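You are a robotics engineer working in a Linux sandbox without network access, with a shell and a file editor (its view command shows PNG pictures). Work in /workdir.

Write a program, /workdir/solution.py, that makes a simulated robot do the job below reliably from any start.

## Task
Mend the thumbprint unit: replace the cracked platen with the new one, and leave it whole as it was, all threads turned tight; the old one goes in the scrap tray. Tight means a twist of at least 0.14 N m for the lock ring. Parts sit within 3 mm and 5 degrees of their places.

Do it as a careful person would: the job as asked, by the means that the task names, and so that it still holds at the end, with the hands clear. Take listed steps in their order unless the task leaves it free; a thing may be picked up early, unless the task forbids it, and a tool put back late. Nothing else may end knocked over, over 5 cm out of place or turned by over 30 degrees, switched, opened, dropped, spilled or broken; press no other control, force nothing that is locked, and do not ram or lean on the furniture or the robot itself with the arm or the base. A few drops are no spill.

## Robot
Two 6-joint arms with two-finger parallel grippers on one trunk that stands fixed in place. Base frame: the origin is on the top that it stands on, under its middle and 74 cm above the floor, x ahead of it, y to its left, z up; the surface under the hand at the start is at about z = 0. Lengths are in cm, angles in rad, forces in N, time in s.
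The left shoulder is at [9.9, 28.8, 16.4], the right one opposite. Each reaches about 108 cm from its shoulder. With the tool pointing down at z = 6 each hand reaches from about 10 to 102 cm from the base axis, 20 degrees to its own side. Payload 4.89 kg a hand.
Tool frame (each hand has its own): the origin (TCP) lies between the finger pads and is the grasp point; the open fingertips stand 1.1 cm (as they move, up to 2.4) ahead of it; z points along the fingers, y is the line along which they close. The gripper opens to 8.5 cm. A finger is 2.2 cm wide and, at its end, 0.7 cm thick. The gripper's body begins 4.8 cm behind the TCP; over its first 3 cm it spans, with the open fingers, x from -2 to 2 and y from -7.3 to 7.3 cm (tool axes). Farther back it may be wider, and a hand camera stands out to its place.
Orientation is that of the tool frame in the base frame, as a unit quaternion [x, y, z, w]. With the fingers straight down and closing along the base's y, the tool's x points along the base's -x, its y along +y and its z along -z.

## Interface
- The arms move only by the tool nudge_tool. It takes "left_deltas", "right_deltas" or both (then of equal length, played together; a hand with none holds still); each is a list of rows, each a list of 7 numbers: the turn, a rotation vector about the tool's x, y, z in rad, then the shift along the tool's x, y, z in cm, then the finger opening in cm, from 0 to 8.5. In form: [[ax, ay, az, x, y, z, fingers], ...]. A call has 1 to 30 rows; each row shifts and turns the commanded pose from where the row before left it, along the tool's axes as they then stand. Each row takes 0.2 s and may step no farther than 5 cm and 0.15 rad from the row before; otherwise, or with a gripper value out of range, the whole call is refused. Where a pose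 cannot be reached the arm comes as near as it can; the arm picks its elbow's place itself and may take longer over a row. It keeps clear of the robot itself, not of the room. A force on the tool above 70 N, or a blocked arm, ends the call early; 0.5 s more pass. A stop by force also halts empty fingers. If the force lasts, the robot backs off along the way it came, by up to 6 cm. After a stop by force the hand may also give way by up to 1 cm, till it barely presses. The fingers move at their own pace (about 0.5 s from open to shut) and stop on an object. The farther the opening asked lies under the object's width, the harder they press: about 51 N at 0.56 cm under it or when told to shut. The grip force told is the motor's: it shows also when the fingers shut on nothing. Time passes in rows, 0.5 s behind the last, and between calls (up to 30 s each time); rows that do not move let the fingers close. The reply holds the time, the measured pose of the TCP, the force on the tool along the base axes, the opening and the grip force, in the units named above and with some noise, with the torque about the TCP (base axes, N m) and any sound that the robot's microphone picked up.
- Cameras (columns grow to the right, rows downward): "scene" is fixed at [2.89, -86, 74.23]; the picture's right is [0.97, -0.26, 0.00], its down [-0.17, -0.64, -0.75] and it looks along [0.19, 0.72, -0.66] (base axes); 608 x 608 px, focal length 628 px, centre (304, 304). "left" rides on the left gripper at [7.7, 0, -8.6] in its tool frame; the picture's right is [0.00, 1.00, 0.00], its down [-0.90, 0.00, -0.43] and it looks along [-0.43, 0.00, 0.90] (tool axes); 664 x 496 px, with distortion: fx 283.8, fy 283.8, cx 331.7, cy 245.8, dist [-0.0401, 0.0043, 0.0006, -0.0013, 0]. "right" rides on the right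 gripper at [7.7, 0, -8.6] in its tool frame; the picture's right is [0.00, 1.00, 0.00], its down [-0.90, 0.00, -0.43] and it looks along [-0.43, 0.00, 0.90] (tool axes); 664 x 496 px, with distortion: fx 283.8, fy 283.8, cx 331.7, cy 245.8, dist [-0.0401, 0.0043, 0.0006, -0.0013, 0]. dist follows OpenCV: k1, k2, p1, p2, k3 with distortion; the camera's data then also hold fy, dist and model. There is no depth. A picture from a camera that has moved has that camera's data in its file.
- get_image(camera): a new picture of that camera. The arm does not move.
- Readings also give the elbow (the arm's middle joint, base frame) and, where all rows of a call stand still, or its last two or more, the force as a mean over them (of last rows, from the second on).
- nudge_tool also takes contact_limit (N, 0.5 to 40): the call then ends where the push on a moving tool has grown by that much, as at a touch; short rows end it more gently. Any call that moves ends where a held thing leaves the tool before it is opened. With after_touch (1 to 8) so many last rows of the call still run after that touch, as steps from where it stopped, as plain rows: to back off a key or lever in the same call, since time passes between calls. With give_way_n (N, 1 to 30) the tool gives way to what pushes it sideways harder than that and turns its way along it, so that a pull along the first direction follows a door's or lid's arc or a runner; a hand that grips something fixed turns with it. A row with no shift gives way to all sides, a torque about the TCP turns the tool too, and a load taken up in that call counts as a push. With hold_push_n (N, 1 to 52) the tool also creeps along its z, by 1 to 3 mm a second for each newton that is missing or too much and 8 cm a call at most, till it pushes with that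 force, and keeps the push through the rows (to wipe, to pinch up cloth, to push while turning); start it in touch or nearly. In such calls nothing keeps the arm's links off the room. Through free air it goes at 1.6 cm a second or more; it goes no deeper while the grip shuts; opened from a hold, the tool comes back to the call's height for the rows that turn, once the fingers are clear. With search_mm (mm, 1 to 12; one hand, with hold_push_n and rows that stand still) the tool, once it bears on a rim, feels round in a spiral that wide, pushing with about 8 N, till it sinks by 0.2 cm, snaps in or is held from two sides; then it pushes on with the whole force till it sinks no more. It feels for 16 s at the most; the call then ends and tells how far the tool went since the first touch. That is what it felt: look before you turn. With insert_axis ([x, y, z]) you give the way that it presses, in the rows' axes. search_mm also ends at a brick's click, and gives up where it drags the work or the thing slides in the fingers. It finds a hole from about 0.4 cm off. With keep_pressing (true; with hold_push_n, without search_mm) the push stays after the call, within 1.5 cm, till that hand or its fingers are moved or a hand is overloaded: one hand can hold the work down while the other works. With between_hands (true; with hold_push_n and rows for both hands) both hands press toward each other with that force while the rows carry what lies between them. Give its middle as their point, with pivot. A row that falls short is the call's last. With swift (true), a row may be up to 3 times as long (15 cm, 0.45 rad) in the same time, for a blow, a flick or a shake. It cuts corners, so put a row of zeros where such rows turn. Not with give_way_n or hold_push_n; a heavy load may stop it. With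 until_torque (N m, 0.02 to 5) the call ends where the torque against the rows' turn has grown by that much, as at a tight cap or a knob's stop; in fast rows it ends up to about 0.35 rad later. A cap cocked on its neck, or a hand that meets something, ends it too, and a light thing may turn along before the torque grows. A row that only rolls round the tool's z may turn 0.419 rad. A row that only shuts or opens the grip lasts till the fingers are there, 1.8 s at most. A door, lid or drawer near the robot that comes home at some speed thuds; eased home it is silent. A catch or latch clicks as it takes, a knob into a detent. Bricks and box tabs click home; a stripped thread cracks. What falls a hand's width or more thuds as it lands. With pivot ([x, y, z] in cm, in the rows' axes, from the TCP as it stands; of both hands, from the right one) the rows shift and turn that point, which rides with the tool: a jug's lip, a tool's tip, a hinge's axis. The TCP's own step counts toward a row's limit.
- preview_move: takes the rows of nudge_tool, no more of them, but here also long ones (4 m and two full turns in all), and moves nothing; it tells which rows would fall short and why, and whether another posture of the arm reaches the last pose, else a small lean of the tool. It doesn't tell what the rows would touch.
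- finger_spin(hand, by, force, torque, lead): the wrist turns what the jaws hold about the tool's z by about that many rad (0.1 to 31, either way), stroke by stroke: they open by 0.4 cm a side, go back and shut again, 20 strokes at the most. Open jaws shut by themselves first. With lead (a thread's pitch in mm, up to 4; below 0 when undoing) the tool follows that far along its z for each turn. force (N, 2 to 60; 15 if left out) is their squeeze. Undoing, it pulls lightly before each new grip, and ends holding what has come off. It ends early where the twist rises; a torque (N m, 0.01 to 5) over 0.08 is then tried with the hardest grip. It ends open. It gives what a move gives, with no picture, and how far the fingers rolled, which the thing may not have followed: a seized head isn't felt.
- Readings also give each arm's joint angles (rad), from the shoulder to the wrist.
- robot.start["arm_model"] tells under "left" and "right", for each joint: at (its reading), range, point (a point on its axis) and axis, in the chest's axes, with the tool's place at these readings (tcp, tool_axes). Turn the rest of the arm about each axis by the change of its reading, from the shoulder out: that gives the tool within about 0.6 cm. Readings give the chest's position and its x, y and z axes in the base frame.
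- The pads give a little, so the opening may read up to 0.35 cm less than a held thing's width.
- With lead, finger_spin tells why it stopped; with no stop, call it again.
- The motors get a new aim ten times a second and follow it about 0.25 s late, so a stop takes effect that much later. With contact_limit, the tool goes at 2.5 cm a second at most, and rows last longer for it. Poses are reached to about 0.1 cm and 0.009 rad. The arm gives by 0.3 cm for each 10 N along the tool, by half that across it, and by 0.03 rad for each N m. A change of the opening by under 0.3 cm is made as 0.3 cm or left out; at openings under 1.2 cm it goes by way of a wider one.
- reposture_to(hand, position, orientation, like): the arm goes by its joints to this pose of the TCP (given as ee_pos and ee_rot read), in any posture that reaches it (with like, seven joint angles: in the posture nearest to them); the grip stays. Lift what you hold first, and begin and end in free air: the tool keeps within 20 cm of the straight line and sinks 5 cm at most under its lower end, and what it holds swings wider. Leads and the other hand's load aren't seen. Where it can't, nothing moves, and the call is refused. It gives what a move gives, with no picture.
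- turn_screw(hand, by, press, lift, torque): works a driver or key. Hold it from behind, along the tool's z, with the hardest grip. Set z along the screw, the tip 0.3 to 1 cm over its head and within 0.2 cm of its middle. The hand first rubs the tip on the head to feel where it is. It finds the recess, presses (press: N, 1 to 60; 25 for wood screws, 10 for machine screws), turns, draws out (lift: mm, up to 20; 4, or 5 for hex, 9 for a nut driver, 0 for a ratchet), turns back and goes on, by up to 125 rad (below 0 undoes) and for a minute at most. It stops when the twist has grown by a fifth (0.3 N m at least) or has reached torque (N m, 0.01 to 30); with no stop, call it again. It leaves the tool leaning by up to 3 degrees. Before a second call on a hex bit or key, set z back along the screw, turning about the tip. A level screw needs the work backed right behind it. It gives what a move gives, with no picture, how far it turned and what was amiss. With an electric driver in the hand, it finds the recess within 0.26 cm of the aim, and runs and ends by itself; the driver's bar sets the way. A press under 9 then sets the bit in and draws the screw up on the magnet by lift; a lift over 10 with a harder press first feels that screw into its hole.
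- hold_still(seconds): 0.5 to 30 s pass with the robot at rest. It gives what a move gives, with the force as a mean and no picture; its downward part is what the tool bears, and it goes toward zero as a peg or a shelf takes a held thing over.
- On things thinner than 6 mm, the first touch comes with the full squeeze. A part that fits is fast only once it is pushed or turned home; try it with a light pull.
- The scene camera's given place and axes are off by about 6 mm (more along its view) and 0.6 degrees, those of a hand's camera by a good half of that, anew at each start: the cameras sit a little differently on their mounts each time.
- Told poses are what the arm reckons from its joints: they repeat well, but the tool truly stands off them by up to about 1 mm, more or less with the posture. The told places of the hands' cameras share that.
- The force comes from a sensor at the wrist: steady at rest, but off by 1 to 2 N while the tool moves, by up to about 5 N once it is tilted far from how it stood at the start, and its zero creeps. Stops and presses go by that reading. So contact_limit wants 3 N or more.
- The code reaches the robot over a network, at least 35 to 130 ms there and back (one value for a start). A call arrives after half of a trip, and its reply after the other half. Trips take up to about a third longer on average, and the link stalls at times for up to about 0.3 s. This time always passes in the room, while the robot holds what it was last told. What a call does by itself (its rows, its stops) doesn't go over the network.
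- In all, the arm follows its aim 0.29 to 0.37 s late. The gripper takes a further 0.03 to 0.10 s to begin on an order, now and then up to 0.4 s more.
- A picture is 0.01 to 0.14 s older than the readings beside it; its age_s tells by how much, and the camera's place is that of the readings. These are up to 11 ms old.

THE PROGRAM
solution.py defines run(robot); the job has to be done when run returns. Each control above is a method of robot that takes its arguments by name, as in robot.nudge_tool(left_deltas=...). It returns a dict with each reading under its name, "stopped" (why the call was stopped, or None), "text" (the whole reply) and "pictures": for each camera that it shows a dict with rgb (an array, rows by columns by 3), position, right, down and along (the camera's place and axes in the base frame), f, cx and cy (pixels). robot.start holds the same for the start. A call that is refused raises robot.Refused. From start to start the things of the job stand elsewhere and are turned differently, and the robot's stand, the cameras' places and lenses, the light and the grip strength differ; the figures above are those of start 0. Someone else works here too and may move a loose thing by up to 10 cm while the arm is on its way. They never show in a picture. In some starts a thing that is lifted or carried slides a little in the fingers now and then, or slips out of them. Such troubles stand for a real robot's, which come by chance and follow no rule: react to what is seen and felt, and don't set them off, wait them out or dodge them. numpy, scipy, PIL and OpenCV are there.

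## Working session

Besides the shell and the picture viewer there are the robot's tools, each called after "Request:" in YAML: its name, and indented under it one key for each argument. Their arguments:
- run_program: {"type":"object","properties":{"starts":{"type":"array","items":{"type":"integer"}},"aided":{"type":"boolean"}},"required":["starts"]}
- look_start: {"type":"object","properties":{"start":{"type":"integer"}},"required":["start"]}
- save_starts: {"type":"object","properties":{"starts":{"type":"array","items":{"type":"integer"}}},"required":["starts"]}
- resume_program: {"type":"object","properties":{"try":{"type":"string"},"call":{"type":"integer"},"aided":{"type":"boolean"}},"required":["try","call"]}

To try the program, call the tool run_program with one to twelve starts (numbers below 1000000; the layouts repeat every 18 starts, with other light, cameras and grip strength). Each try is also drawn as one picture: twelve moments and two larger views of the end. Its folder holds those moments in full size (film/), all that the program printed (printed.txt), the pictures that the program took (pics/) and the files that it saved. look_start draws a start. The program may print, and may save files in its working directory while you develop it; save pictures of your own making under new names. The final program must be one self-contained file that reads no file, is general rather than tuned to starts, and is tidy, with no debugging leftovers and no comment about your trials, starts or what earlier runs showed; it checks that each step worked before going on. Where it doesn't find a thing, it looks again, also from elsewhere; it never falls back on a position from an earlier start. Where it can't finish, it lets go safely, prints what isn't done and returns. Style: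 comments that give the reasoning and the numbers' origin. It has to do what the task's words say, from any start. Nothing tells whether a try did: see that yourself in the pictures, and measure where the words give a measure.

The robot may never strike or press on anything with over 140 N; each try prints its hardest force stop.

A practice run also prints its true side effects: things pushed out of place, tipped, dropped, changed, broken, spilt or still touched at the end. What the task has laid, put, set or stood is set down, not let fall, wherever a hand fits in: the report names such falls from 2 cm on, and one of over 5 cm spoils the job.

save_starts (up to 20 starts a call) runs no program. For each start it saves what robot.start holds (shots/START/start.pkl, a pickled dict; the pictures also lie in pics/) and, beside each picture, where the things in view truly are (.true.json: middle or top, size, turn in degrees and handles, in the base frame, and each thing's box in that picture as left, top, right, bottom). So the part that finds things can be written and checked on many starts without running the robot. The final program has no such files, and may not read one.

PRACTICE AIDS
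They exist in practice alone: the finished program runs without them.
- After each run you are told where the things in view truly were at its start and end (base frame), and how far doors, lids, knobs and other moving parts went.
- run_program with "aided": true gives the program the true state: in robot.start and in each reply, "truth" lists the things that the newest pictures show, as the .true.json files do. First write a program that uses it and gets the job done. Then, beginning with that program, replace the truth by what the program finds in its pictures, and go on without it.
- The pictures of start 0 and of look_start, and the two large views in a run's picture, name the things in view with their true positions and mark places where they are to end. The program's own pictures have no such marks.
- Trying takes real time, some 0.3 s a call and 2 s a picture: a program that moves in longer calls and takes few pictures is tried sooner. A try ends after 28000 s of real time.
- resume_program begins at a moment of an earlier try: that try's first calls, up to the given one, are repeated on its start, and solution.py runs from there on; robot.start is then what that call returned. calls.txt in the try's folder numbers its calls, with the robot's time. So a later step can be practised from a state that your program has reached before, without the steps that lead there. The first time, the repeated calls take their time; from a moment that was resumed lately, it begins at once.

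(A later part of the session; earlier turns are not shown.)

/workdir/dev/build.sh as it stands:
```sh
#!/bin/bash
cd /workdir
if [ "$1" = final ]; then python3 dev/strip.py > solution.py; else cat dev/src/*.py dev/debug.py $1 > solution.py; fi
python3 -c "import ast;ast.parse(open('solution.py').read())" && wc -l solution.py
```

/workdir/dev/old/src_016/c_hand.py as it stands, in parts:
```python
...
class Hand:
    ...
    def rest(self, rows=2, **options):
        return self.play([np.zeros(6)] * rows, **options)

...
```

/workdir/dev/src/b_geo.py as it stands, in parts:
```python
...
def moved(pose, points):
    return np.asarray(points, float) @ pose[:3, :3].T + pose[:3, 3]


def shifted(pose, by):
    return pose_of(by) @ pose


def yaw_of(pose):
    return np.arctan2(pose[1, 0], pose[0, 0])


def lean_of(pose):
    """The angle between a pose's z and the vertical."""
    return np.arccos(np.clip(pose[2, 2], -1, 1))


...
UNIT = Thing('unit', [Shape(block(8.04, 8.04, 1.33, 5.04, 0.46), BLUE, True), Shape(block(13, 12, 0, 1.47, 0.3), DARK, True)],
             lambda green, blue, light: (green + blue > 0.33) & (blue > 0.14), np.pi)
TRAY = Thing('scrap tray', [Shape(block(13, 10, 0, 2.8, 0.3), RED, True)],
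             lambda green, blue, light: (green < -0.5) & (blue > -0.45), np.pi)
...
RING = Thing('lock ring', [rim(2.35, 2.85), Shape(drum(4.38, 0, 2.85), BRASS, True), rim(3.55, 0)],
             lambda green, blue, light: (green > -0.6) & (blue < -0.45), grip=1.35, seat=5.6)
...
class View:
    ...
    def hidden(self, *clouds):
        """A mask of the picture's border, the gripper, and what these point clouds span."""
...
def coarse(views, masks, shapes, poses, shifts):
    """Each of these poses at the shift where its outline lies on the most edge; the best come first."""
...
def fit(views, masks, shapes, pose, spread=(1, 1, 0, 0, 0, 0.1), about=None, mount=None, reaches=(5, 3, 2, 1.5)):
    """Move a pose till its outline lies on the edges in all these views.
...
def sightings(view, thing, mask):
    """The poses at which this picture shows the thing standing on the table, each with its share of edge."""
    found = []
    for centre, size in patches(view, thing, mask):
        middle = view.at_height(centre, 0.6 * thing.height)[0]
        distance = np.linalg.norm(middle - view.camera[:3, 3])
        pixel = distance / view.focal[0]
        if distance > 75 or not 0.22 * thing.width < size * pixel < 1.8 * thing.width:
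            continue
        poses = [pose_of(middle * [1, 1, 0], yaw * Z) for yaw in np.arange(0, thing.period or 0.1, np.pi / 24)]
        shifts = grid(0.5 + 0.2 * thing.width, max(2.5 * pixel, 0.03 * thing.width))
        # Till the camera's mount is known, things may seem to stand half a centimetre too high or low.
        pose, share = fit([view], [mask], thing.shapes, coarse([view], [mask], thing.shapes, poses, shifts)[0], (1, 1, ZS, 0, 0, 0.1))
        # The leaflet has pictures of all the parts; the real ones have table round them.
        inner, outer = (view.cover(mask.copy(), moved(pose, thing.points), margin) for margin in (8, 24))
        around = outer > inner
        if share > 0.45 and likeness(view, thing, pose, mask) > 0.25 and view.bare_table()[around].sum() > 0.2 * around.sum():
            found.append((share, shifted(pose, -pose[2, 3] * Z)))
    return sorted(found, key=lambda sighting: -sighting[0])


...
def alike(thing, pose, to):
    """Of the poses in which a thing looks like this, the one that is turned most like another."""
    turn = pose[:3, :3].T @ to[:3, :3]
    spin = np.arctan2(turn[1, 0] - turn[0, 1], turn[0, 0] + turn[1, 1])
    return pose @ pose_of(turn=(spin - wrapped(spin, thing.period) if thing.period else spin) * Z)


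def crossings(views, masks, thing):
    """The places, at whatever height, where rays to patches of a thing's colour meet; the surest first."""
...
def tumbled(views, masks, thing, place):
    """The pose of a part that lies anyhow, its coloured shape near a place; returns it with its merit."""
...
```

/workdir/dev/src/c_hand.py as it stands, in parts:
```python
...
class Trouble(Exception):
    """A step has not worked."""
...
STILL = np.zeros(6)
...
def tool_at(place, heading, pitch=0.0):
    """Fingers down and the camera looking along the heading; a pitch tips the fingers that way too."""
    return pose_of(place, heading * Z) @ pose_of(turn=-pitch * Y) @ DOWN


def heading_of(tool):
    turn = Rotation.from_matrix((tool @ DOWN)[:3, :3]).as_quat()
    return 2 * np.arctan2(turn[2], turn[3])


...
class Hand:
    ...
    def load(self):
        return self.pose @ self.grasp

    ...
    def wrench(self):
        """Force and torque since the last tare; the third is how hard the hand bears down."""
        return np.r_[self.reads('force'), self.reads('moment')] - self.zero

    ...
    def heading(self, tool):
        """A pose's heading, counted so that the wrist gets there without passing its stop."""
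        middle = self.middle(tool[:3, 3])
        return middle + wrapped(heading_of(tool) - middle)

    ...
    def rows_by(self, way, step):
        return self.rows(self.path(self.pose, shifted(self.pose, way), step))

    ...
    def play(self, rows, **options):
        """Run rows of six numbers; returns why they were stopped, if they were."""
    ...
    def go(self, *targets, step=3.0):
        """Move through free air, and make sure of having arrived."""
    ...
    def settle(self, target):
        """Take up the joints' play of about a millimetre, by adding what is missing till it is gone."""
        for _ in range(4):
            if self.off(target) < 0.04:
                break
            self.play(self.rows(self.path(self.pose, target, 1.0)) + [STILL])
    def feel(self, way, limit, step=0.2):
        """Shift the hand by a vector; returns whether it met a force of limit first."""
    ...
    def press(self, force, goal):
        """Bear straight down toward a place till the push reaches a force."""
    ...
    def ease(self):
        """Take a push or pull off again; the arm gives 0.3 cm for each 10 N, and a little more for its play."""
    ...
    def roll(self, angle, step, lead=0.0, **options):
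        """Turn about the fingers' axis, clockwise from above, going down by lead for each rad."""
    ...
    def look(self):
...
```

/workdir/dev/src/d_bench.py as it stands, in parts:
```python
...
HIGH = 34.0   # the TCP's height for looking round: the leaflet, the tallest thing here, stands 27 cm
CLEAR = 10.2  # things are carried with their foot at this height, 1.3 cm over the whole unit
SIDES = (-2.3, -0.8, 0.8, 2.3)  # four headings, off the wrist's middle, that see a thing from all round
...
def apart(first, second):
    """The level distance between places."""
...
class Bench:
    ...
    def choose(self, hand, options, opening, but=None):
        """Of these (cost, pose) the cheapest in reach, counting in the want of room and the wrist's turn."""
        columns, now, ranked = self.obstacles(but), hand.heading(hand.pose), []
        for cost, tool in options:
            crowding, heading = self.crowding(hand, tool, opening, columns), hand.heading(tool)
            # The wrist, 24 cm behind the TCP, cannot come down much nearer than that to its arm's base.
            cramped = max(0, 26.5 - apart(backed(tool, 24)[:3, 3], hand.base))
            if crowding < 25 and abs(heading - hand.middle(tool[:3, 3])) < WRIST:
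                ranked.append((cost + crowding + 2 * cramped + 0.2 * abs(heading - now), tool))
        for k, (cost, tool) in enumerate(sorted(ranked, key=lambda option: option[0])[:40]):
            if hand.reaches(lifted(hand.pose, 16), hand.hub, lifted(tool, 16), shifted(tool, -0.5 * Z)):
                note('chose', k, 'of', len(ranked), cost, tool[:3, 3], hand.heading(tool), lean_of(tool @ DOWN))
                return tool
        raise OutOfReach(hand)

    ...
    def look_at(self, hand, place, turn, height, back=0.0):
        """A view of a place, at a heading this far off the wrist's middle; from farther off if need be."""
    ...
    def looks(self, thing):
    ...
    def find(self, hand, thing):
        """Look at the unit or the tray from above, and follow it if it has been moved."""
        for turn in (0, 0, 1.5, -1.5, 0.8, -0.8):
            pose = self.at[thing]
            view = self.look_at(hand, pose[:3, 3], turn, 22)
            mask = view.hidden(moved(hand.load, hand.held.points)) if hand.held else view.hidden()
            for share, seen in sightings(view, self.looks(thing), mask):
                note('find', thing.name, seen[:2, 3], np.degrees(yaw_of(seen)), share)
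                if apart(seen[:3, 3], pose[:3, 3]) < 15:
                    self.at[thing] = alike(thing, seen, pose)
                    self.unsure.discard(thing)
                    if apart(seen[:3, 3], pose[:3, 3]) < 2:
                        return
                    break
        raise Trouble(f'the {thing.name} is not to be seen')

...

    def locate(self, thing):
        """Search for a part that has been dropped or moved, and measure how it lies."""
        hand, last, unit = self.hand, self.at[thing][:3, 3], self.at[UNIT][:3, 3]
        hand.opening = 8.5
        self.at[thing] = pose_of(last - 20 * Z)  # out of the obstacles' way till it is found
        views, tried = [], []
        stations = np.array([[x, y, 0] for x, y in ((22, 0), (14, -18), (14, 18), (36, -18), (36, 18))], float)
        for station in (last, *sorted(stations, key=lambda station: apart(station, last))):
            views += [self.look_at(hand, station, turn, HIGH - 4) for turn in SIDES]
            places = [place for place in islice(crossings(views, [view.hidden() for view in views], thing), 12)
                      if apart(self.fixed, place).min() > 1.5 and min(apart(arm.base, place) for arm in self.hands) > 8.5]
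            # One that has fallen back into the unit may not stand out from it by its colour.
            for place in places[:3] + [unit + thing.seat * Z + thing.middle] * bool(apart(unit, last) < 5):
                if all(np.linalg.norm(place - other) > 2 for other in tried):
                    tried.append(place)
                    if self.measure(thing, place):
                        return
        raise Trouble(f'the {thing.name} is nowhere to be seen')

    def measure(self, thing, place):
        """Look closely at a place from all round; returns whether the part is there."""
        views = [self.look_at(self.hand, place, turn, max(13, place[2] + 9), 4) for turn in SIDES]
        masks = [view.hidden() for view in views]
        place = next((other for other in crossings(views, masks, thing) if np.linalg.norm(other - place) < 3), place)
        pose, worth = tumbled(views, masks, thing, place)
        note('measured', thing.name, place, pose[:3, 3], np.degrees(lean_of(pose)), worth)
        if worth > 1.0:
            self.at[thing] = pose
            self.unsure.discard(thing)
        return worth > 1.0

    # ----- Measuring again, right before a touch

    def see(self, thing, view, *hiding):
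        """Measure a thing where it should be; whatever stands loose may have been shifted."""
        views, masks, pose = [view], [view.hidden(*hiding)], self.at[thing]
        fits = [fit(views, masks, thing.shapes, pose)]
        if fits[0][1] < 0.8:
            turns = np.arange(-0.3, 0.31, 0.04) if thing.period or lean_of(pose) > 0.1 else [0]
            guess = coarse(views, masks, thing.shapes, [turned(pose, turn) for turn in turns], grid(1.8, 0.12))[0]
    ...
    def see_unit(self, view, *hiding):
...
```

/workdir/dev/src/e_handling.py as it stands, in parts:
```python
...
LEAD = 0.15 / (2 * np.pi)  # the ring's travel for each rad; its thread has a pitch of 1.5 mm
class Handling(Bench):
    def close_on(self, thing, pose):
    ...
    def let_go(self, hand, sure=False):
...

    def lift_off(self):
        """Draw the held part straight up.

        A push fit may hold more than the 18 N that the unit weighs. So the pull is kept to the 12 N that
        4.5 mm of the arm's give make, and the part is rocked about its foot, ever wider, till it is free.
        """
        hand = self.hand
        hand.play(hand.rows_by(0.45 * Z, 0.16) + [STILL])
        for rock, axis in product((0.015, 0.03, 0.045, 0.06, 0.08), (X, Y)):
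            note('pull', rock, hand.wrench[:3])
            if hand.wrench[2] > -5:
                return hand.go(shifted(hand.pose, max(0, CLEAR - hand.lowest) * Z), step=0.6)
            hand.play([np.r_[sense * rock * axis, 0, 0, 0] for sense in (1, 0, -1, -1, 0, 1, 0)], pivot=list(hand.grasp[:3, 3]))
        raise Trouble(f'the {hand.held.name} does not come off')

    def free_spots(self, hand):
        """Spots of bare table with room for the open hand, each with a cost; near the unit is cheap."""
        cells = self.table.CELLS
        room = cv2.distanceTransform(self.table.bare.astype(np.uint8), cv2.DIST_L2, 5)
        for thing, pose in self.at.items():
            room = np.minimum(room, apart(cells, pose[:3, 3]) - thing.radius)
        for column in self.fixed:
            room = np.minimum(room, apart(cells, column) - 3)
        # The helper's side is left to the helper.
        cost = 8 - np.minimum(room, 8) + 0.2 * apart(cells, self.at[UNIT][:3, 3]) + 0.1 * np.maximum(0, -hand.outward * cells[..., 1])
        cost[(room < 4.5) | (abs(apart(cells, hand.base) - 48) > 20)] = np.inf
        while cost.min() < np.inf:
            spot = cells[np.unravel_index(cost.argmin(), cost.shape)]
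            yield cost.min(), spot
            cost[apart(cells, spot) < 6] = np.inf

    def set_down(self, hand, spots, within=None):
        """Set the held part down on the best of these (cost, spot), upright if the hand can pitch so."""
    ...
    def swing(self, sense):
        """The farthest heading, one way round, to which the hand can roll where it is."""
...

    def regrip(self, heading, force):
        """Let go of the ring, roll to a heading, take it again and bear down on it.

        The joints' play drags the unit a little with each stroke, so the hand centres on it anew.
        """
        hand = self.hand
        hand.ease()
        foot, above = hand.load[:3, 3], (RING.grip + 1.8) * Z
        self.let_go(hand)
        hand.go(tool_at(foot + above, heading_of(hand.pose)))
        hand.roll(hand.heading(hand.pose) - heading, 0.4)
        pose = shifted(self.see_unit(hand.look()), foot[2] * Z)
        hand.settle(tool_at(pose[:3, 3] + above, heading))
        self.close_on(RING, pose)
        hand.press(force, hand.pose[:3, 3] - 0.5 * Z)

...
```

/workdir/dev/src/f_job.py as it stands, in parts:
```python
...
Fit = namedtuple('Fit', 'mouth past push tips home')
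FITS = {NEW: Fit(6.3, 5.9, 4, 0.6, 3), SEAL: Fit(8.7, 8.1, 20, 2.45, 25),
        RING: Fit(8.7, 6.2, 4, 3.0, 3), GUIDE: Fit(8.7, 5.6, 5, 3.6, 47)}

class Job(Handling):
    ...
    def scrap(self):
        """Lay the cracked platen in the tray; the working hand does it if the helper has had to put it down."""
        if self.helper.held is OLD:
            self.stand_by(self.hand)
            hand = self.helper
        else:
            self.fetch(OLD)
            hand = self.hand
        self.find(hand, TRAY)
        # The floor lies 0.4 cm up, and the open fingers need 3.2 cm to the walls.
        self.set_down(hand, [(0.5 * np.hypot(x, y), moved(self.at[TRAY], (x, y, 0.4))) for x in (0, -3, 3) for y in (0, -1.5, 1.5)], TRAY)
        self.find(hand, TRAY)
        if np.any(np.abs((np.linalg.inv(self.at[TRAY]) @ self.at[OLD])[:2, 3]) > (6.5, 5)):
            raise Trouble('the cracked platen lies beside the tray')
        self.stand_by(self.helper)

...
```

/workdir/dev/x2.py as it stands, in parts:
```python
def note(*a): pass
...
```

```bash
cd /workdir && python3 - <<'E'
def sub(p,a,b):
    s=open(p).read(); assert s.count(a)==1,(p,a,s.count(a)); open(p,'w').write(s.replace(a,b))
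g='dev/src/b_geo.py'; d='dev/src/d_bench.py'; e='dev/src/e_handling.py'; j='dev/src/f_job.py'
sub(g,"""        # Till the camera's mount is known, things may seem to stand half a centimetre too high or low.
        pose, share = fit([view], [mask], thing.shapes, coarse([view], [mask], thing.shapes, poses, shifts)[0], (1, 1, ZS, 0, 0, 0.1))
""","""        guess = coarse([view], [mask], thing.shapes, poses, shifts)[0]
        # Till the camera's mount is known, things may seem to stand half a centimetre too high or low.
        pose, share = fit([view], [mask], thing.shapes, guess, (1, 1, 0.4, 0, 0, 0.1))
""")
s=open(e).read()
a=s.index("    def lift_off(self):"); b=s.index("    def free_spots")
s=s[:a]+'''    def lift_off(self):
        """Draw the held part straight up.

        A push fit may hold more than the 19 N that the unit weighs. So the pull begins with the 12 N that
        4.5 mm of the arm's give make, and grows by 2 N at a time while the part is rocked about its foot.
        """
        hand = self.hand
        hand.play(hand.rows_by(0.45 * Z, 0.16) + [STILL])
        for rock, axis in product((0.015, 0.03, 0.045, 0.06, 0.08), (X, Y)):
            note('pull', rock, hand.wrench[:3])
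            if hand.wrench[2] > -5:
                return hand.go(shifted(hand.pose, max(0, CLEAR - hand.lowest) * Z), step=0.6)
            rows = [np.r_[sense * rock * axis, 0, 0, 0] for sense in (1, 0, -1, -1, 0, 1)]
            hand.play(rows + hand.rows_by(0.08 * Z, 0.1) + [STILL], pivot=list(hand.grasp[:3, 3]))
        raise Trouble(f'the {hand.held.name} does not come off')

'''+s[b:]
a=s.index("    def regrip(self")
s=s[:a]+'''    def regrip(self, heading):
        """Let go of the ring, roll to a heading, and take it again.

        The joints' play drags the unit a little with each stroke, so the hand centres on it anew.
        """
        hand = self.hand
        hand.ease()
        foot, above = hand.load[:3, 3], (RING.grip + 1.8) * Z
        foot[2] = np.clip(foot[2], RING.seat, RING.seat + 0.45)  # the thread has three turns
        self.let_go(hand)
        hand.go(tool_at(foot + above, heading_of(hand.pose)))
        hand.roll(hand.heading(hand.pose) - heading, 0.4)
        pose = shifted(self.see_unit(hand.look()), foot[2] * Z)
        hand.settle(tool_at(pose[:3, 3] + above, heading))
        self.close_on(RING, pose)

    def bear_down(self, force):
        self.hand.press(force, self.hand.pose[:3, 3] - 0.5 * Z)

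    def unscrew(self):
        """Undo the held ring till a light pull lifts it."""
        hand = self.hand
        for stroke in range(12):
            level = hand.pose
            if not hand.feel(0.5 * Z, 5, 0.1):
                return
            hand.settle(level)
            self.regrip(self.swing(-1))
            if not stroke:  # the unit stands loose: a push keeps it from turning along while the ring is tight
                self.bear_down(10)
                hand.roll(-0.6, 0.05, LEAD)
                note('loosened', hand.wrench)
                if hand.wrench[5] < -0.3:
                    break
                hand.ease()
            hand.roll(hand.heading(hand.pose) - self.swing(1), 0.25, LEAD)
        raise Trouble('the lock ring does not come off')

    def screw(self):
        """Run the held ring down its thread, and tighten it to 0.24 N m: as it was, and well over the 0.14 asked.

        The twist rises evenly over the last 0.55 rad, to 0.26 N m, and then meets a hard stop. A stop by
        torque would take hold too late, so the twist is read at rest, and each step goes 60 % of the rest.
        """
        hand = self.hand
        for _ in range(12):
            self.regrip(self.swing(1))
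            self.bear_down(3)
            step, room = 0.05, hand.heading(hand.pose) - self.swing(-1)
            while step < room:
                hand.roll(step, 0.11, LEAD)
                twist = hand.wrench[5]
                if twist > 0.04: note('twist', step, twist, hand.wrench[:3], hand.load[2, 3])
                if twist > 0.24:
                    return
                if twist > 0.12:
                    self.bear_down(8)
                step, room = np.clip(1.3 * (0.26 - twist), 0.03, 0.3), room - step
        raise Trouble('the lock ring does not get tight')
'''
open(e,'w').write(s)

s=open(d).read()
a=s.index("    def locate(self"); b=s.index("    # ----- Measuring again")
s=s[:a]+'''    def locate(self, thing):
        """Search for a part that has been dropped or moved, and measure how it lies."""
        hand, last, unit = self.hand, self.at[thing][:3, 3], self.at[UNIT][:3, 3]
        hand.opening = 8.5
        self.at[thing] = shifted(self.at[thing], -20 * Z)  # out of the obstacles' way till it is found
        views, tried = [], []
        stations = np.array([[x, y, 0] for x, y in ((22, 0), (14, -18), (14, 18), (36, -18), (36, 18))], float)
        for station in (last, *sorted(stations, key=partial(apart, last))):
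            views += [self.look_at(hand, station, turn, HIGH - 4 if views else 20) for turn in SIDES]
            # The robot and the leaflet have patches of the parts' colours; only the unit can hold one up high.
            places = [place for place in islice(crossings(views, [view.hidden() for view in views], thing), 12)
                      if apart(self.fixed, place).min() > 1.5 and min(apart(arm.base, place) for arm in self.hands) > 8.5
                      and (place[2] < 5 or apart(place, unit) < 10)][:3]
            if apart(unit, last) < 5:  # fallen back into the unit, it may not stand out by its colour
                places.append(unit + thing.seat * Z + thing.middle)
            for place in sorted(places, key=partial(apart, last)):
                if all(np.linalg.norm(place - other) > 2 for other in tried):
                    tried.append(place)
                    if self.measure(thing, place):
                        return
        raise Trouble(f'the {thing.name} is nowhere to be seen')

    def measure(self, thing, place):
        """Look closely at a place from all round; returns whether the part is there."""
        views = [self.look_at(self.hand, place, turn, max(13, place[2] + 9), 4) for turn in SIDES]
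        masks = [view.hidden() for view in views]
        place = next((other for other in crossings(views, masks, thing) if np.linalg.norm(other - place) < 3), place)
        pose, worth = tumbled(views, masks, thing, place)
        note('measured', thing.name, place, pose[:3, 3], np.degrees(lean_of(pose)), worth)
        if worth > 1.0:
            self.at[thing] = alike(thing, pose, self.at[thing])
            self.unsure.discard(thing)
        return worth > 1.0

'''+s[b:]
s=s.replace("""        for k, (cost, tool) in enumerate(sorted(ranked, key=lambda option: option[0])[:40]):""","""        for _, tool in sorted(ranked, key=lambda option: option[0])[:40]:""")
s=s.replace("note('chose', k, 'of', len(ranked), cost, tool","note('chose', len(ranked), _, tool")
s=s.replace("""            for share, seen in sightings(view, self.looks(thing), mask):
                note('find', thing.name, seen[:2, 3], np.degrees(yaw_of(seen)), share)""","""            for _, seen in sightings(view, self.looks(thing), mask):
                note('find', thing.name, seen[:2, 3], np.degrees(yaw_of(seen)), _)""")
open(d,'w').write(s)
sub(j,"""        # The floor lies 0.4 cm up, and the open fingers need 3.2 cm to the walls.
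        self.set_down(hand, [(0.5 * np.hypot(x, y), moved(self.at[TRAY], (x, y, 0.4))) for x in (0, -3, 3) for y in (0, -1.5, 1.5)], TRAY)
""","""        # The floor measures 12 by 9 cm and lies 0.4 cm up; the open fingers need 3.2 cm to the walls.
        spots = [(np.hypot(x, 2 * y), moved(self.at[TRAY], (x, y, 0.4))) for x in (0, -2, 2) for y in (0, -0.7, 0.7)]
        self.set_down(hand, spots, TRAY)
""")
sub(j,"GUIDE: Fit(8.7, 5.6, 5, 3.6, 47)","GUIDE: Fit(8.7, 5.8, 5, 3.6, 47)")
E
dev/build.sh; cat dev/lg.sh
```

```text
1446 solution.py
#!/bin/bash
# lg.sh run n [width]: last n lines
grep -v '^  File\|^    \|^$' /workdir/runs/$1/log.txt | tail -$2 | cut -c1-${3:-190}
```

Request:
run_program:
  starts: [0,1,2,3,5,6,7,8,9,10,11,12]
  aided: true

```text
start 0: the program ran to its end; ended at 911 s after 724 calls; force stops 0; side effects: none; picture: runs/022_start0/film.png
truly, at the start (base frame, cm): thumbprint unit middle [15.6, 0.4, 3.2], turned -126.0 degrees; platen middle [24.9, -15.1, 1.6], turned -26.0 degrees; finger guide middle [15.6, 0.4, 6.9], turned -126.0 degrees; cracked platen middle [15.6, 0.4, 7.1], turned -126.0 degrees; scrap tray top [22.0, 29.0, 0.4], turned -90.0 degrees; leaflet middle [50.8, -33.1, 13.3], turned -89.0 degrees
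truly, at the end (base frame, cm): thumbprint unit middle [15.6, 0.4, 3.2], turned -126.0 degrees; platen seal middle [15.5, 0.3, 7.7], turned 120.0 degrees; lock ring middle [15.6, 0.4, 7.0], turned -32.0 degrees; finger guide middle [15.6, 0.4, 6.9], turned -126.0 degrees; cracked platen middle [21.4, 29.0, 1.8], turned 45.0 degrees; scrap tray top [22.0, 29.0, 0.4], turned -90.0 degrees; leaflet middle [50.8, -33.1, 13.3], turned -89.0 degrees; scrap tray middle [22.0, 29.0, 1.4], turned -90.0 degrees
Trouble: the finger guide slipped out of the fingers
The unit is mended.
time 910.7 calls 724 pics 75

start 1: the program ran to its end; ended at 766 s after 616 calls; force stops 0; side effects: none; picture: runs/022_start1/film.png
truly, at the start (base frame, cm): thumbprint unit middle [24.0, -4.5, 3.2], turned -31.0 degrees; platen middle [35.2, -17.4, 1.6], turned -25.0 degrees; finger guide middle [24.0, -4.5, 6.9], turned -31.0 degrees; cracked platen middle [24.0, -4.5, 7.1], turned -31.0 degrees; scrap tray top [27.0, 19.0, 0.4], turned -90.0 degrees; leaflet middle [49.1, -36.3, 13.3], turned -89.0 degrees; scrap tray middle [27.0, 19.0, 1.4], turned -90.0 degrees
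truly, at the end (base frame, cm): thumbprint unit middle [23.9, -4.5, 3.2], turned -32.0 degrees; platen middle [23.9, -4.6, 7.1], turned -40.0 degrees; lock ring middle [23.9, -4.5, 7.0], turned 70.0 degrees; finger guide middle [23.9, -4.5, 6.9], turned -32.0 degrees; cracked platen middle [26.8, 19.2, 1.8], turned -111.0 degrees; scrap tray top [27.0, 19.0, 0.4], turned -90.0 degrees; leaflet middle [49.1, -36.3, 13.3], turned -89.0 degrees; scrap tray middle [27.0, 19.0, 1.4], turned -90.0 degrees
The unit is mended.
time 765.6 calls 616 pics 62

start 2: the program ran to its end; ended at 2086 s after 1581 calls; force stops 0; side effects: none; picture: runs/022_start2/film.png
truly, at the start (base frame, cm): thumbprint unit middle [22.3, -5.1, 3.2], turned -98.0 degrees; platen middle [35.9, -18.4, 1.6], turned -102.0 degrees; finger guide middle [22.3, -5.1, 6.9], turned -98.0 degrees; cracked platen middle [22.3, -5.1, 7.1], turned -98.0 degrees; scrap tray top [17.0, 19.0, 0.4], turned -90.0 degrees; leaflet middle [42.6, -44.8, 13.3], turned -99.0 degrees; scrap tray middle [17.0, 19.0, 1.4], turned -90.0 degrees
truly, at the end (base frame, cm): thumbprint unit middle [22.2, -5.3, 3.2], turned -98.0 degrees; platen middle [22.2, -5.3, 7.1], turned -56.0 degrees; platen seal middle [22.2, -5.3, 7.7], turned 150.0 degrees; lock ring middle [22.2, -5.3, 7.0], turned -42.0 degrees; finger guide middle [22.2, -5.3, 6.9], turned -98.0 degrees; cracked platen middle [17.2, 19.0, 1.8], turned -10.0 degrees; scrap tray top [17.0, 19.0, 0.4], turned -90.0 degrees; leaflet middle [42.6, -44.8, 13.3], turned -99.0 degrees
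Trouble: the new platen could not be stood up
Trouble: the new platen could not be stood up
Trouble: the new platen could not be stood up
Trouble: the new platen slipped out of the fingers
Trouble: the new platen could not be stood up
Trouble: the new platen is not where it was
Trouble: the finger guide sits -3 mm off its place
The unit is mended.
time 2086.3 calls 1581 pics 216

start 3: the program ran to its end; ended at 778 s after 604 calls; force stops 0; side effects: none; picture: runs/022_start3/film.png
truly, at the start (base frame, cm): thumbprint unit middle [25.0, -8.9, 3.2], turned -135.0 degrees; platen middle [26.5, -26.2, 1.6], turned -70.0 degrees; finger guide middle [25.0, -8.9, 6.9], turned -135.0 degrees; cracked platen middle [25.0, -8.9, 7.1], turned -135.0 degrees; scrap tray top [27.0, 19.0, 0.4], turned -90.0 degrees; leaflet middle [50.3, -31.5, 13.3], turned -78.0 degrees
truly, at the end (base frame, cm): thumbprint unit middle [24.9, -9.0, 3.2], turned -136.0 degrees; platen middle [24.9, -9.0, 7.1], turned -53.0 degrees; platen seal middle [24.9, -9.0, 7.7], turned 89.0 degrees; lock ring middle [24.9, -9.0, 7.0], turned -57.0 degrees; finger guide middle [24.9, -9.0, 6.9], turned -135.0 degrees; cracked platen middle [27.1, 19.0, 1.8], turned -112.0 degrees; scrap tray top [27.0, 19.0, 0.4], turned -90.0 degrees; leaflet middle [50.3, -31.5, 13.3], turned -78.0 degrees; scrap tray middle [27.0, 19.0, 1.4], turned -90.0 degrees
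The unit is mended.
time 778.1 calls 604 pics 61

start 5: the program ran to its end; ended at 1865 s after 1519 calls; force stops 0; side effects: none; picture: runs/022_start5/film.png
truly, at the start (base frame, cm): thumbprint unit middle [21.6, 2.3, 3.2], turned -150.0 degrees; platen middle [21.1, -15.6, 1.6], turned 133.0 degrees; lock ring middle [21.6, 2.3, 7.0], turned -150.0 degrees; finger guide middle [21.6, 2.3, 6.9], turned -150.0 degrees; cracked platen middle [21.6, 2.3, 7.1], turned -150.0 degrees; scrap tray top [32.0, 24.0, 0.4], turned -90.0 degrees; leaflet middle [56.0, -33.8, 13.3], turned -102.0 degrees; scrap tray middle [32.0, 24.0, 1.4], turned -90.0 degrees
truly, at the end (base frame, cm): thumbprint unit middle [21.5, 2.3, 3.2], turned -150.0 degrees; platen middle [21.6, 2.3, 7.1], turned 142.0 degrees; lock ring middle [21.5, 2.3, 7.0], turned -138.0 degrees; finger guide middle [21.5, 2.3, 6.9], turned -150.0 degrees; cracked platen middle [32.1, 24.2, 1.8], turned -100.0 degrees; scrap tray top [32.0, 24.0, 0.4], turned -90.0 degrees; leaflet middle [56.0, -33.8, 13.3], turned -102.0 degrees; scrap tray middle [32.0, 24.0, 1.4], turned -90.0 degrees
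Trouble: the lock ring slipped out of the fingers
Trouble: the lock ring could not be stood up
Trouble: the lock ring slipped out of the fingers
Trouble: the lock ring does not go in
The unit is mended.
time 1864.7 calls 1519 pics 198

start 6: the program ran to its end; ended at 785 s after 617 calls; force stops 0; side effects: none; picture: runs/022_start6/film.png
truly, at the start (base frame, cm): thumbprint unit middle [28.9, -5.0, 3.2], turned -95.0 degrees; platen middle [13.8, -11.8, 1.6], turned 175.0 degrees; finger guide middle [28.9, -5.0, 6.9], turned -95.0 degrees; cracked platen middle [28.9, -5.0, 7.1], turned -95.0 degrees; scrap tray top [22.0, 14.0, 0.4], turned -90.0 degrees; leaflet middle [44.9, -45.7, 13.3], turned -101.0 degrees
truly, at the end (base frame, cm): thumbprint unit middle [28.7, -5.1, 3.2], turned -95.0 degrees; platen middle [28.7, -5.1, 7.1], turned -173.0 degrees; platen seal middle [28.7, -5.2, 7.7], turned -117.0 degrees; lock ring middle [28.7, -5.1, 7.0], turned -60.0 degrees; finger guide middle [28.7, -5.1, 6.9], turned -96.0 degrees; cracked platen middle [22.0, 14.0, 1.8], turned -126.0 degrees; scrap tray top [22.0, 14.0, 0.4], turned -90.0 degrees; leaflet middle [44.9, -45.7, 13.3], turned -101.0 degrees
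The unit is mended.
time 784.8 calls 617 pics 61

start 7: the program ran to its end; ended at 1484 s after 1011 calls; force stops 0; side effects: none; picture: runs/022_start7/film.png
truly, at the start (base frame, cm): thumbprint unit middle [9.9, -14.6, 3.2], turned -48.0 degrees; platen middle [28.2, -4.9, 1.6], turned -170.0 degrees; finger guide middle [9.9, -14.6, 6.9], turned -48.0 degrees; cracked platen middle [9.9, -14.6, 7.1], turned -48.0 degrees; scrap tray top [22.0, 14.0, 0.4], turned -90.0 degrees; leaflet middle [39.2, -36.5, 13.3], turned -106.0 degrees
truly, at the end (base frame, cm): thumbprint unit middle [9.8, -14.7, 3.2], turned -48.0 degrees; platen middle [29.0, -4.0, 1.6], turned 144.0 degrees; platen seal middle [26.1, -14.0, 0.4], turned -159.0 degrees; lock ring middle [18.9, -1.0, 1.4], turned 19.0 degrees; finger guide middle [-6.9, -15.0, 1.9], turned -48.0 degrees; cracked platen middle [22.4, 13.1, 1.8], turned -125.0 degrees; scrap tray top [22.0, 14.0, 0.4], turned -90.0 degrees; leaflet middle [39.2, -36.5, 13.3], turned -106.0 degrees
Trouble: the new platen could not be stood up
Trouble: the new platen could not be stood up
Trouble: the new platen could not be stood up
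Trouble: the new platen could not be stood up
Trouble: the new platen could not be stood up
Trouble: the new platen could not be stood up
Trouble: the new platen could not be stood up
Trouble: the new platen could not be stood up
Not done: put in the new platen; put in the seal; put in the lock ring; put in the finger guide
time 1484.4 calls 1011 pics 160

start 8: the program ran to its end; ended at 3414 s after 2554 calls; force stops 0; side effects: none; picture: runs/022_start8/film.png
truly, at the start (base frame, cm): thumbprint unit middle [17.4, -5.8, 3.2], turned -73.0 degrees; platen middle [32.5, -3.1, 1.6], turned -110.0 degrees; finger guide middle [17.4, -5.8, 6.9], turned -73.0 degrees; cracked platen middle [17.4, -5.8, 7.1], turned -73.0 degrees; scrap tray top [27.0, 19.0, 0.4], turned -90.0 degrees; leaflet middle [41.8, -35.8, 13.3], turned -85.0 degrees; scrap tray middle [27.0, 19.0, 1.4], turned -90.0 degrees
truly, at the end (base frame, cm): thumbprint unit middle [17.3, -5.9, 3.2], turned -73.0 degrees; platen middle [33.1, -0.1, 1.6], turned -157.0 degrees; platen seal middle [22.1, -19.0, 0.4], turned 136.0 degrees; lock ring middle [14.1, 10.0, 1.4], turned -10.0 degrees; finger guide middle [3.0, -14.0, 1.9], turned -50.0 degrees; cracked platen middle [26.8, 19.1, 1.8], turned -112.0 degrees; scrap tray top [27.0, 19.0, 0.4], turned -90.0 degrees; leaflet middle [41.8, -35.8, 13.3], turned -85.0 degrees; scrap tray middle [27.0, 19.0, 1.4], turned -90.0 degrees
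Trouble: the new platen could not be stood up
Trouble: the new platen is not where it was
Trouble: the new platen could not be stood up
Trouble: the new platen could not be stood up
Trouble: the new platen could not be stood up
Trouble: the new platen could not be stood up
Trouble: the new platen could not be stood up
Trouble: the new platen could not be stood up
Not done: put in the new platen; put in the seal; put in the lock ring; put in the finger guide
time 3414.2 calls 2554 pics 440

start 9: the program ran to its end; ended at 834 s after 675 calls; force stops 0; side effects: none; picture: runs/022_start9/film.png
truly, at the start (base frame, cm): thumbprint unit middle [20.0, 2.5, 3.2], turned -152.0 degrees; platen middle [20.4, -27.5, 1.6], turned 141.0 degrees; finger guide middle [20.0, 2.5, 6.9], turned -152.0 degrees; cracked platen middle [20.0, 2.5, 7.1], turned -152.0 degrees; scrap tray top [22.0, 24.0, 0.4], turned -90.0 degrees; leaflet middle [50.2, -36.8, 13.3], turned -92.0 degrees; scrap tray middle [22.0, 24.0, 1.4], turned -90.0 degrees
truly, at the end (base frame, cm): thumbprint unit middle [20.0, 2.4, 3.2], turned -152.0 degrees; platen middle [20.0, 2.4, 7.1], turned 142.0 degrees; platen seal middle [20.0, 2.4, 7.7], turned 116.0 degrees; lock ring middle [20.0, 2.4, 7.0], turned -98.0 degrees; finger guide middle [20.0, 2.4, 6.9], turned -152.0 degrees; cracked platen middle [22.1, 21.9, 1.8], turned 7.0 degrees; scrap tray top [22.0, 24.0, 0.4], turned -90.0 degrees; leaflet middle [50.2, -36.8, 13.3], turned -92.0 degrees; scrap tray middle [22.0, 24.0, 1.4], turned -90.0 degrees
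The unit is mended.
time 833.7 calls 675 pics 73

start 10: the program ran to its end; ended at 1096 s after 928 calls; force stops 0; side effects: none; picture: runs/022_start10/film.png
truly, at the start (base frame, cm): thumbprint unit middle [15.3, 15.0, 3.2], turned 110.0 degrees; platen middle [4.5, 8.9, 1.6], turned -3.0 degrees; finger guide middle [15.3, 15.0, 6.9], turned 110.0 degrees; cracked platen middle [15.3, 15.0, 7.1], turned 110.0 degrees; scrap tray top [22.6, -11.3, 0.4], turned 135.0 degrees; scrap tray middle [22.6, -11.3, 1.4], turned 135.0 degrees
truly, at the end (base frame, cm): thumbprint unit middle [15.1, 15.2, 3.2], turned 110.0 degrees; platen middle [15.0, 15.1, 7.1], turned -10.0 degrees; lock ring middle [15.1, 15.2, 7.0], turned 160.0 degrees; finger guide middle [15.1, 15.2, 6.9], turned 110.0 degrees; cracked platen middle [22.9, -10.8, 1.8], turned -52.0 degrees; scrap tray top [22.6, -11.3, 0.4], turned 135.0 degrees
Trouble: the seal sits +13 mm off its place
Trouble: the finger guide sits -2 mm off its place
The unit is mended.
time 1096.0 calls 928 pics 102

start 11: the program ran to its end; ended at 1874 s after 1465 calls; force stops 0; side effects: none; picture: runs/022_start11/film.png
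truly, at the start (base frame, cm): thumbprint unit middle [31.6, -13.3, 3.2], turned -69.0 degrees; platen middle [23.5, -36.3, 1.6], turned 110.0 degrees; lock ring middle [31.6, -13.3, 7.0], turned -69.0 degrees; finger guide middle [31.6, -13.3, 6.9], turned -69.0 degrees; cracked platen middle [31.6, -13.3, 7.1], turned -69.0 degrees; scrap tray top [27.0, 19.0, 0.4], turned -90.0 degrees; leaflet middle [53.7, -41.5, 13.3], turned -90.0 degrees
truly, at the end (base frame, cm): thumbprint unit middle [31.5, -13.4, 3.2], turned -69.0 degrees; platen middle [42.4, 5.6, 1.6], turned 55.0 degrees; platen seal middle [42.2, 5.1, 1.7], turned -25.0 degrees; lock ring middle [31.5, -13.4, 7.0], turned 5.0 degrees; finger guide middle [31.5, -13.4, 6.9], turned -69.0 degrees; cracked platen middle [26.9, 18.7, 1.8], turned -113.0 degrees; scrap tray top [27.0, 19.0, 0.4], turned -90.0 degrees; leaflet middle [53.7, -41.5, 13.3], turned -90.0 degrees; scrap tray middle [27.0, 19.0, 1.4], turned -90.0 degrees
Trouble: the new platen slipped out of the fingers
Trouble: the new platen could not be stood up
Trouble: the new platen could not be stood up
Trouble: the new platen slipped out of the fingers
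Trouble: the new platen slipped out of the fingers
Trouble: the new platen did not come down on a free spot
Trouble: the finger guide sits -2 mm off its place
The unit is mended.
time 1874.4 calls 1465 pics 201

start 12: the program ran to its end; ended at 3706 s after 2882 calls; force stops 0; side effects: none; picture: runs/022_start12/film.png
truly, at the start (base frame, cm): thumbprint unit middle [13.4, 6.8, 3.2], turned -106.0 degrees; platen middle [28.7, 1.8, 1.6], turned 12.0 degrees; finger guide middle [13.4, 6.8, 6.9], turned -106.0 degrees; cracked platen middle [13.4, 6.8, 7.1], turned -106.0 degrees; scrap tray top [22.0, 29.0, 0.4], turned -90.0 degrees
truly, at the end (base frame, cm): thumbprint unit middle [13.4, 6.7, 3.2], turned -106.0 degrees; platen middle [28.9, 0.0, 1.6], turned 7.0 degrees; platen seal middle [30.0, 11.0, 0.4], turned 135.0 degrees; finger guide middle [19.0, -9.0, 1.9], turned 100.0 degrees; cracked platen middle [21.7, 29.0, 1.8], turned 47.0 degrees; scrap tray top [22.1, 29.0, 0.4], turned -90.0 degrees; leaflet middle [42.7, -32.8, 13.3], turned -77.0 degrees; scrap tray middle [22.1, 29.0, 1.4], turned -90.0 degrees
Trouble: the finger guide slipped out of the fingers
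Trouble: the new platen could not be stood up
Trouble: the new platen could not be stood up
Trouble: the new platen could not be stood up
Trouble: the new platen could not be stood up
Trouble: the new platen could not be stood up
Trouble: the new platen could not be stood up
Trouble: the new platen could not be stood up
Trouble: the new platen could not be stood up
Not done: put in the new platen; put in the seal; put in the lock ring; put in the finger guide
time 3706.0 calls 2882 pics 483
```

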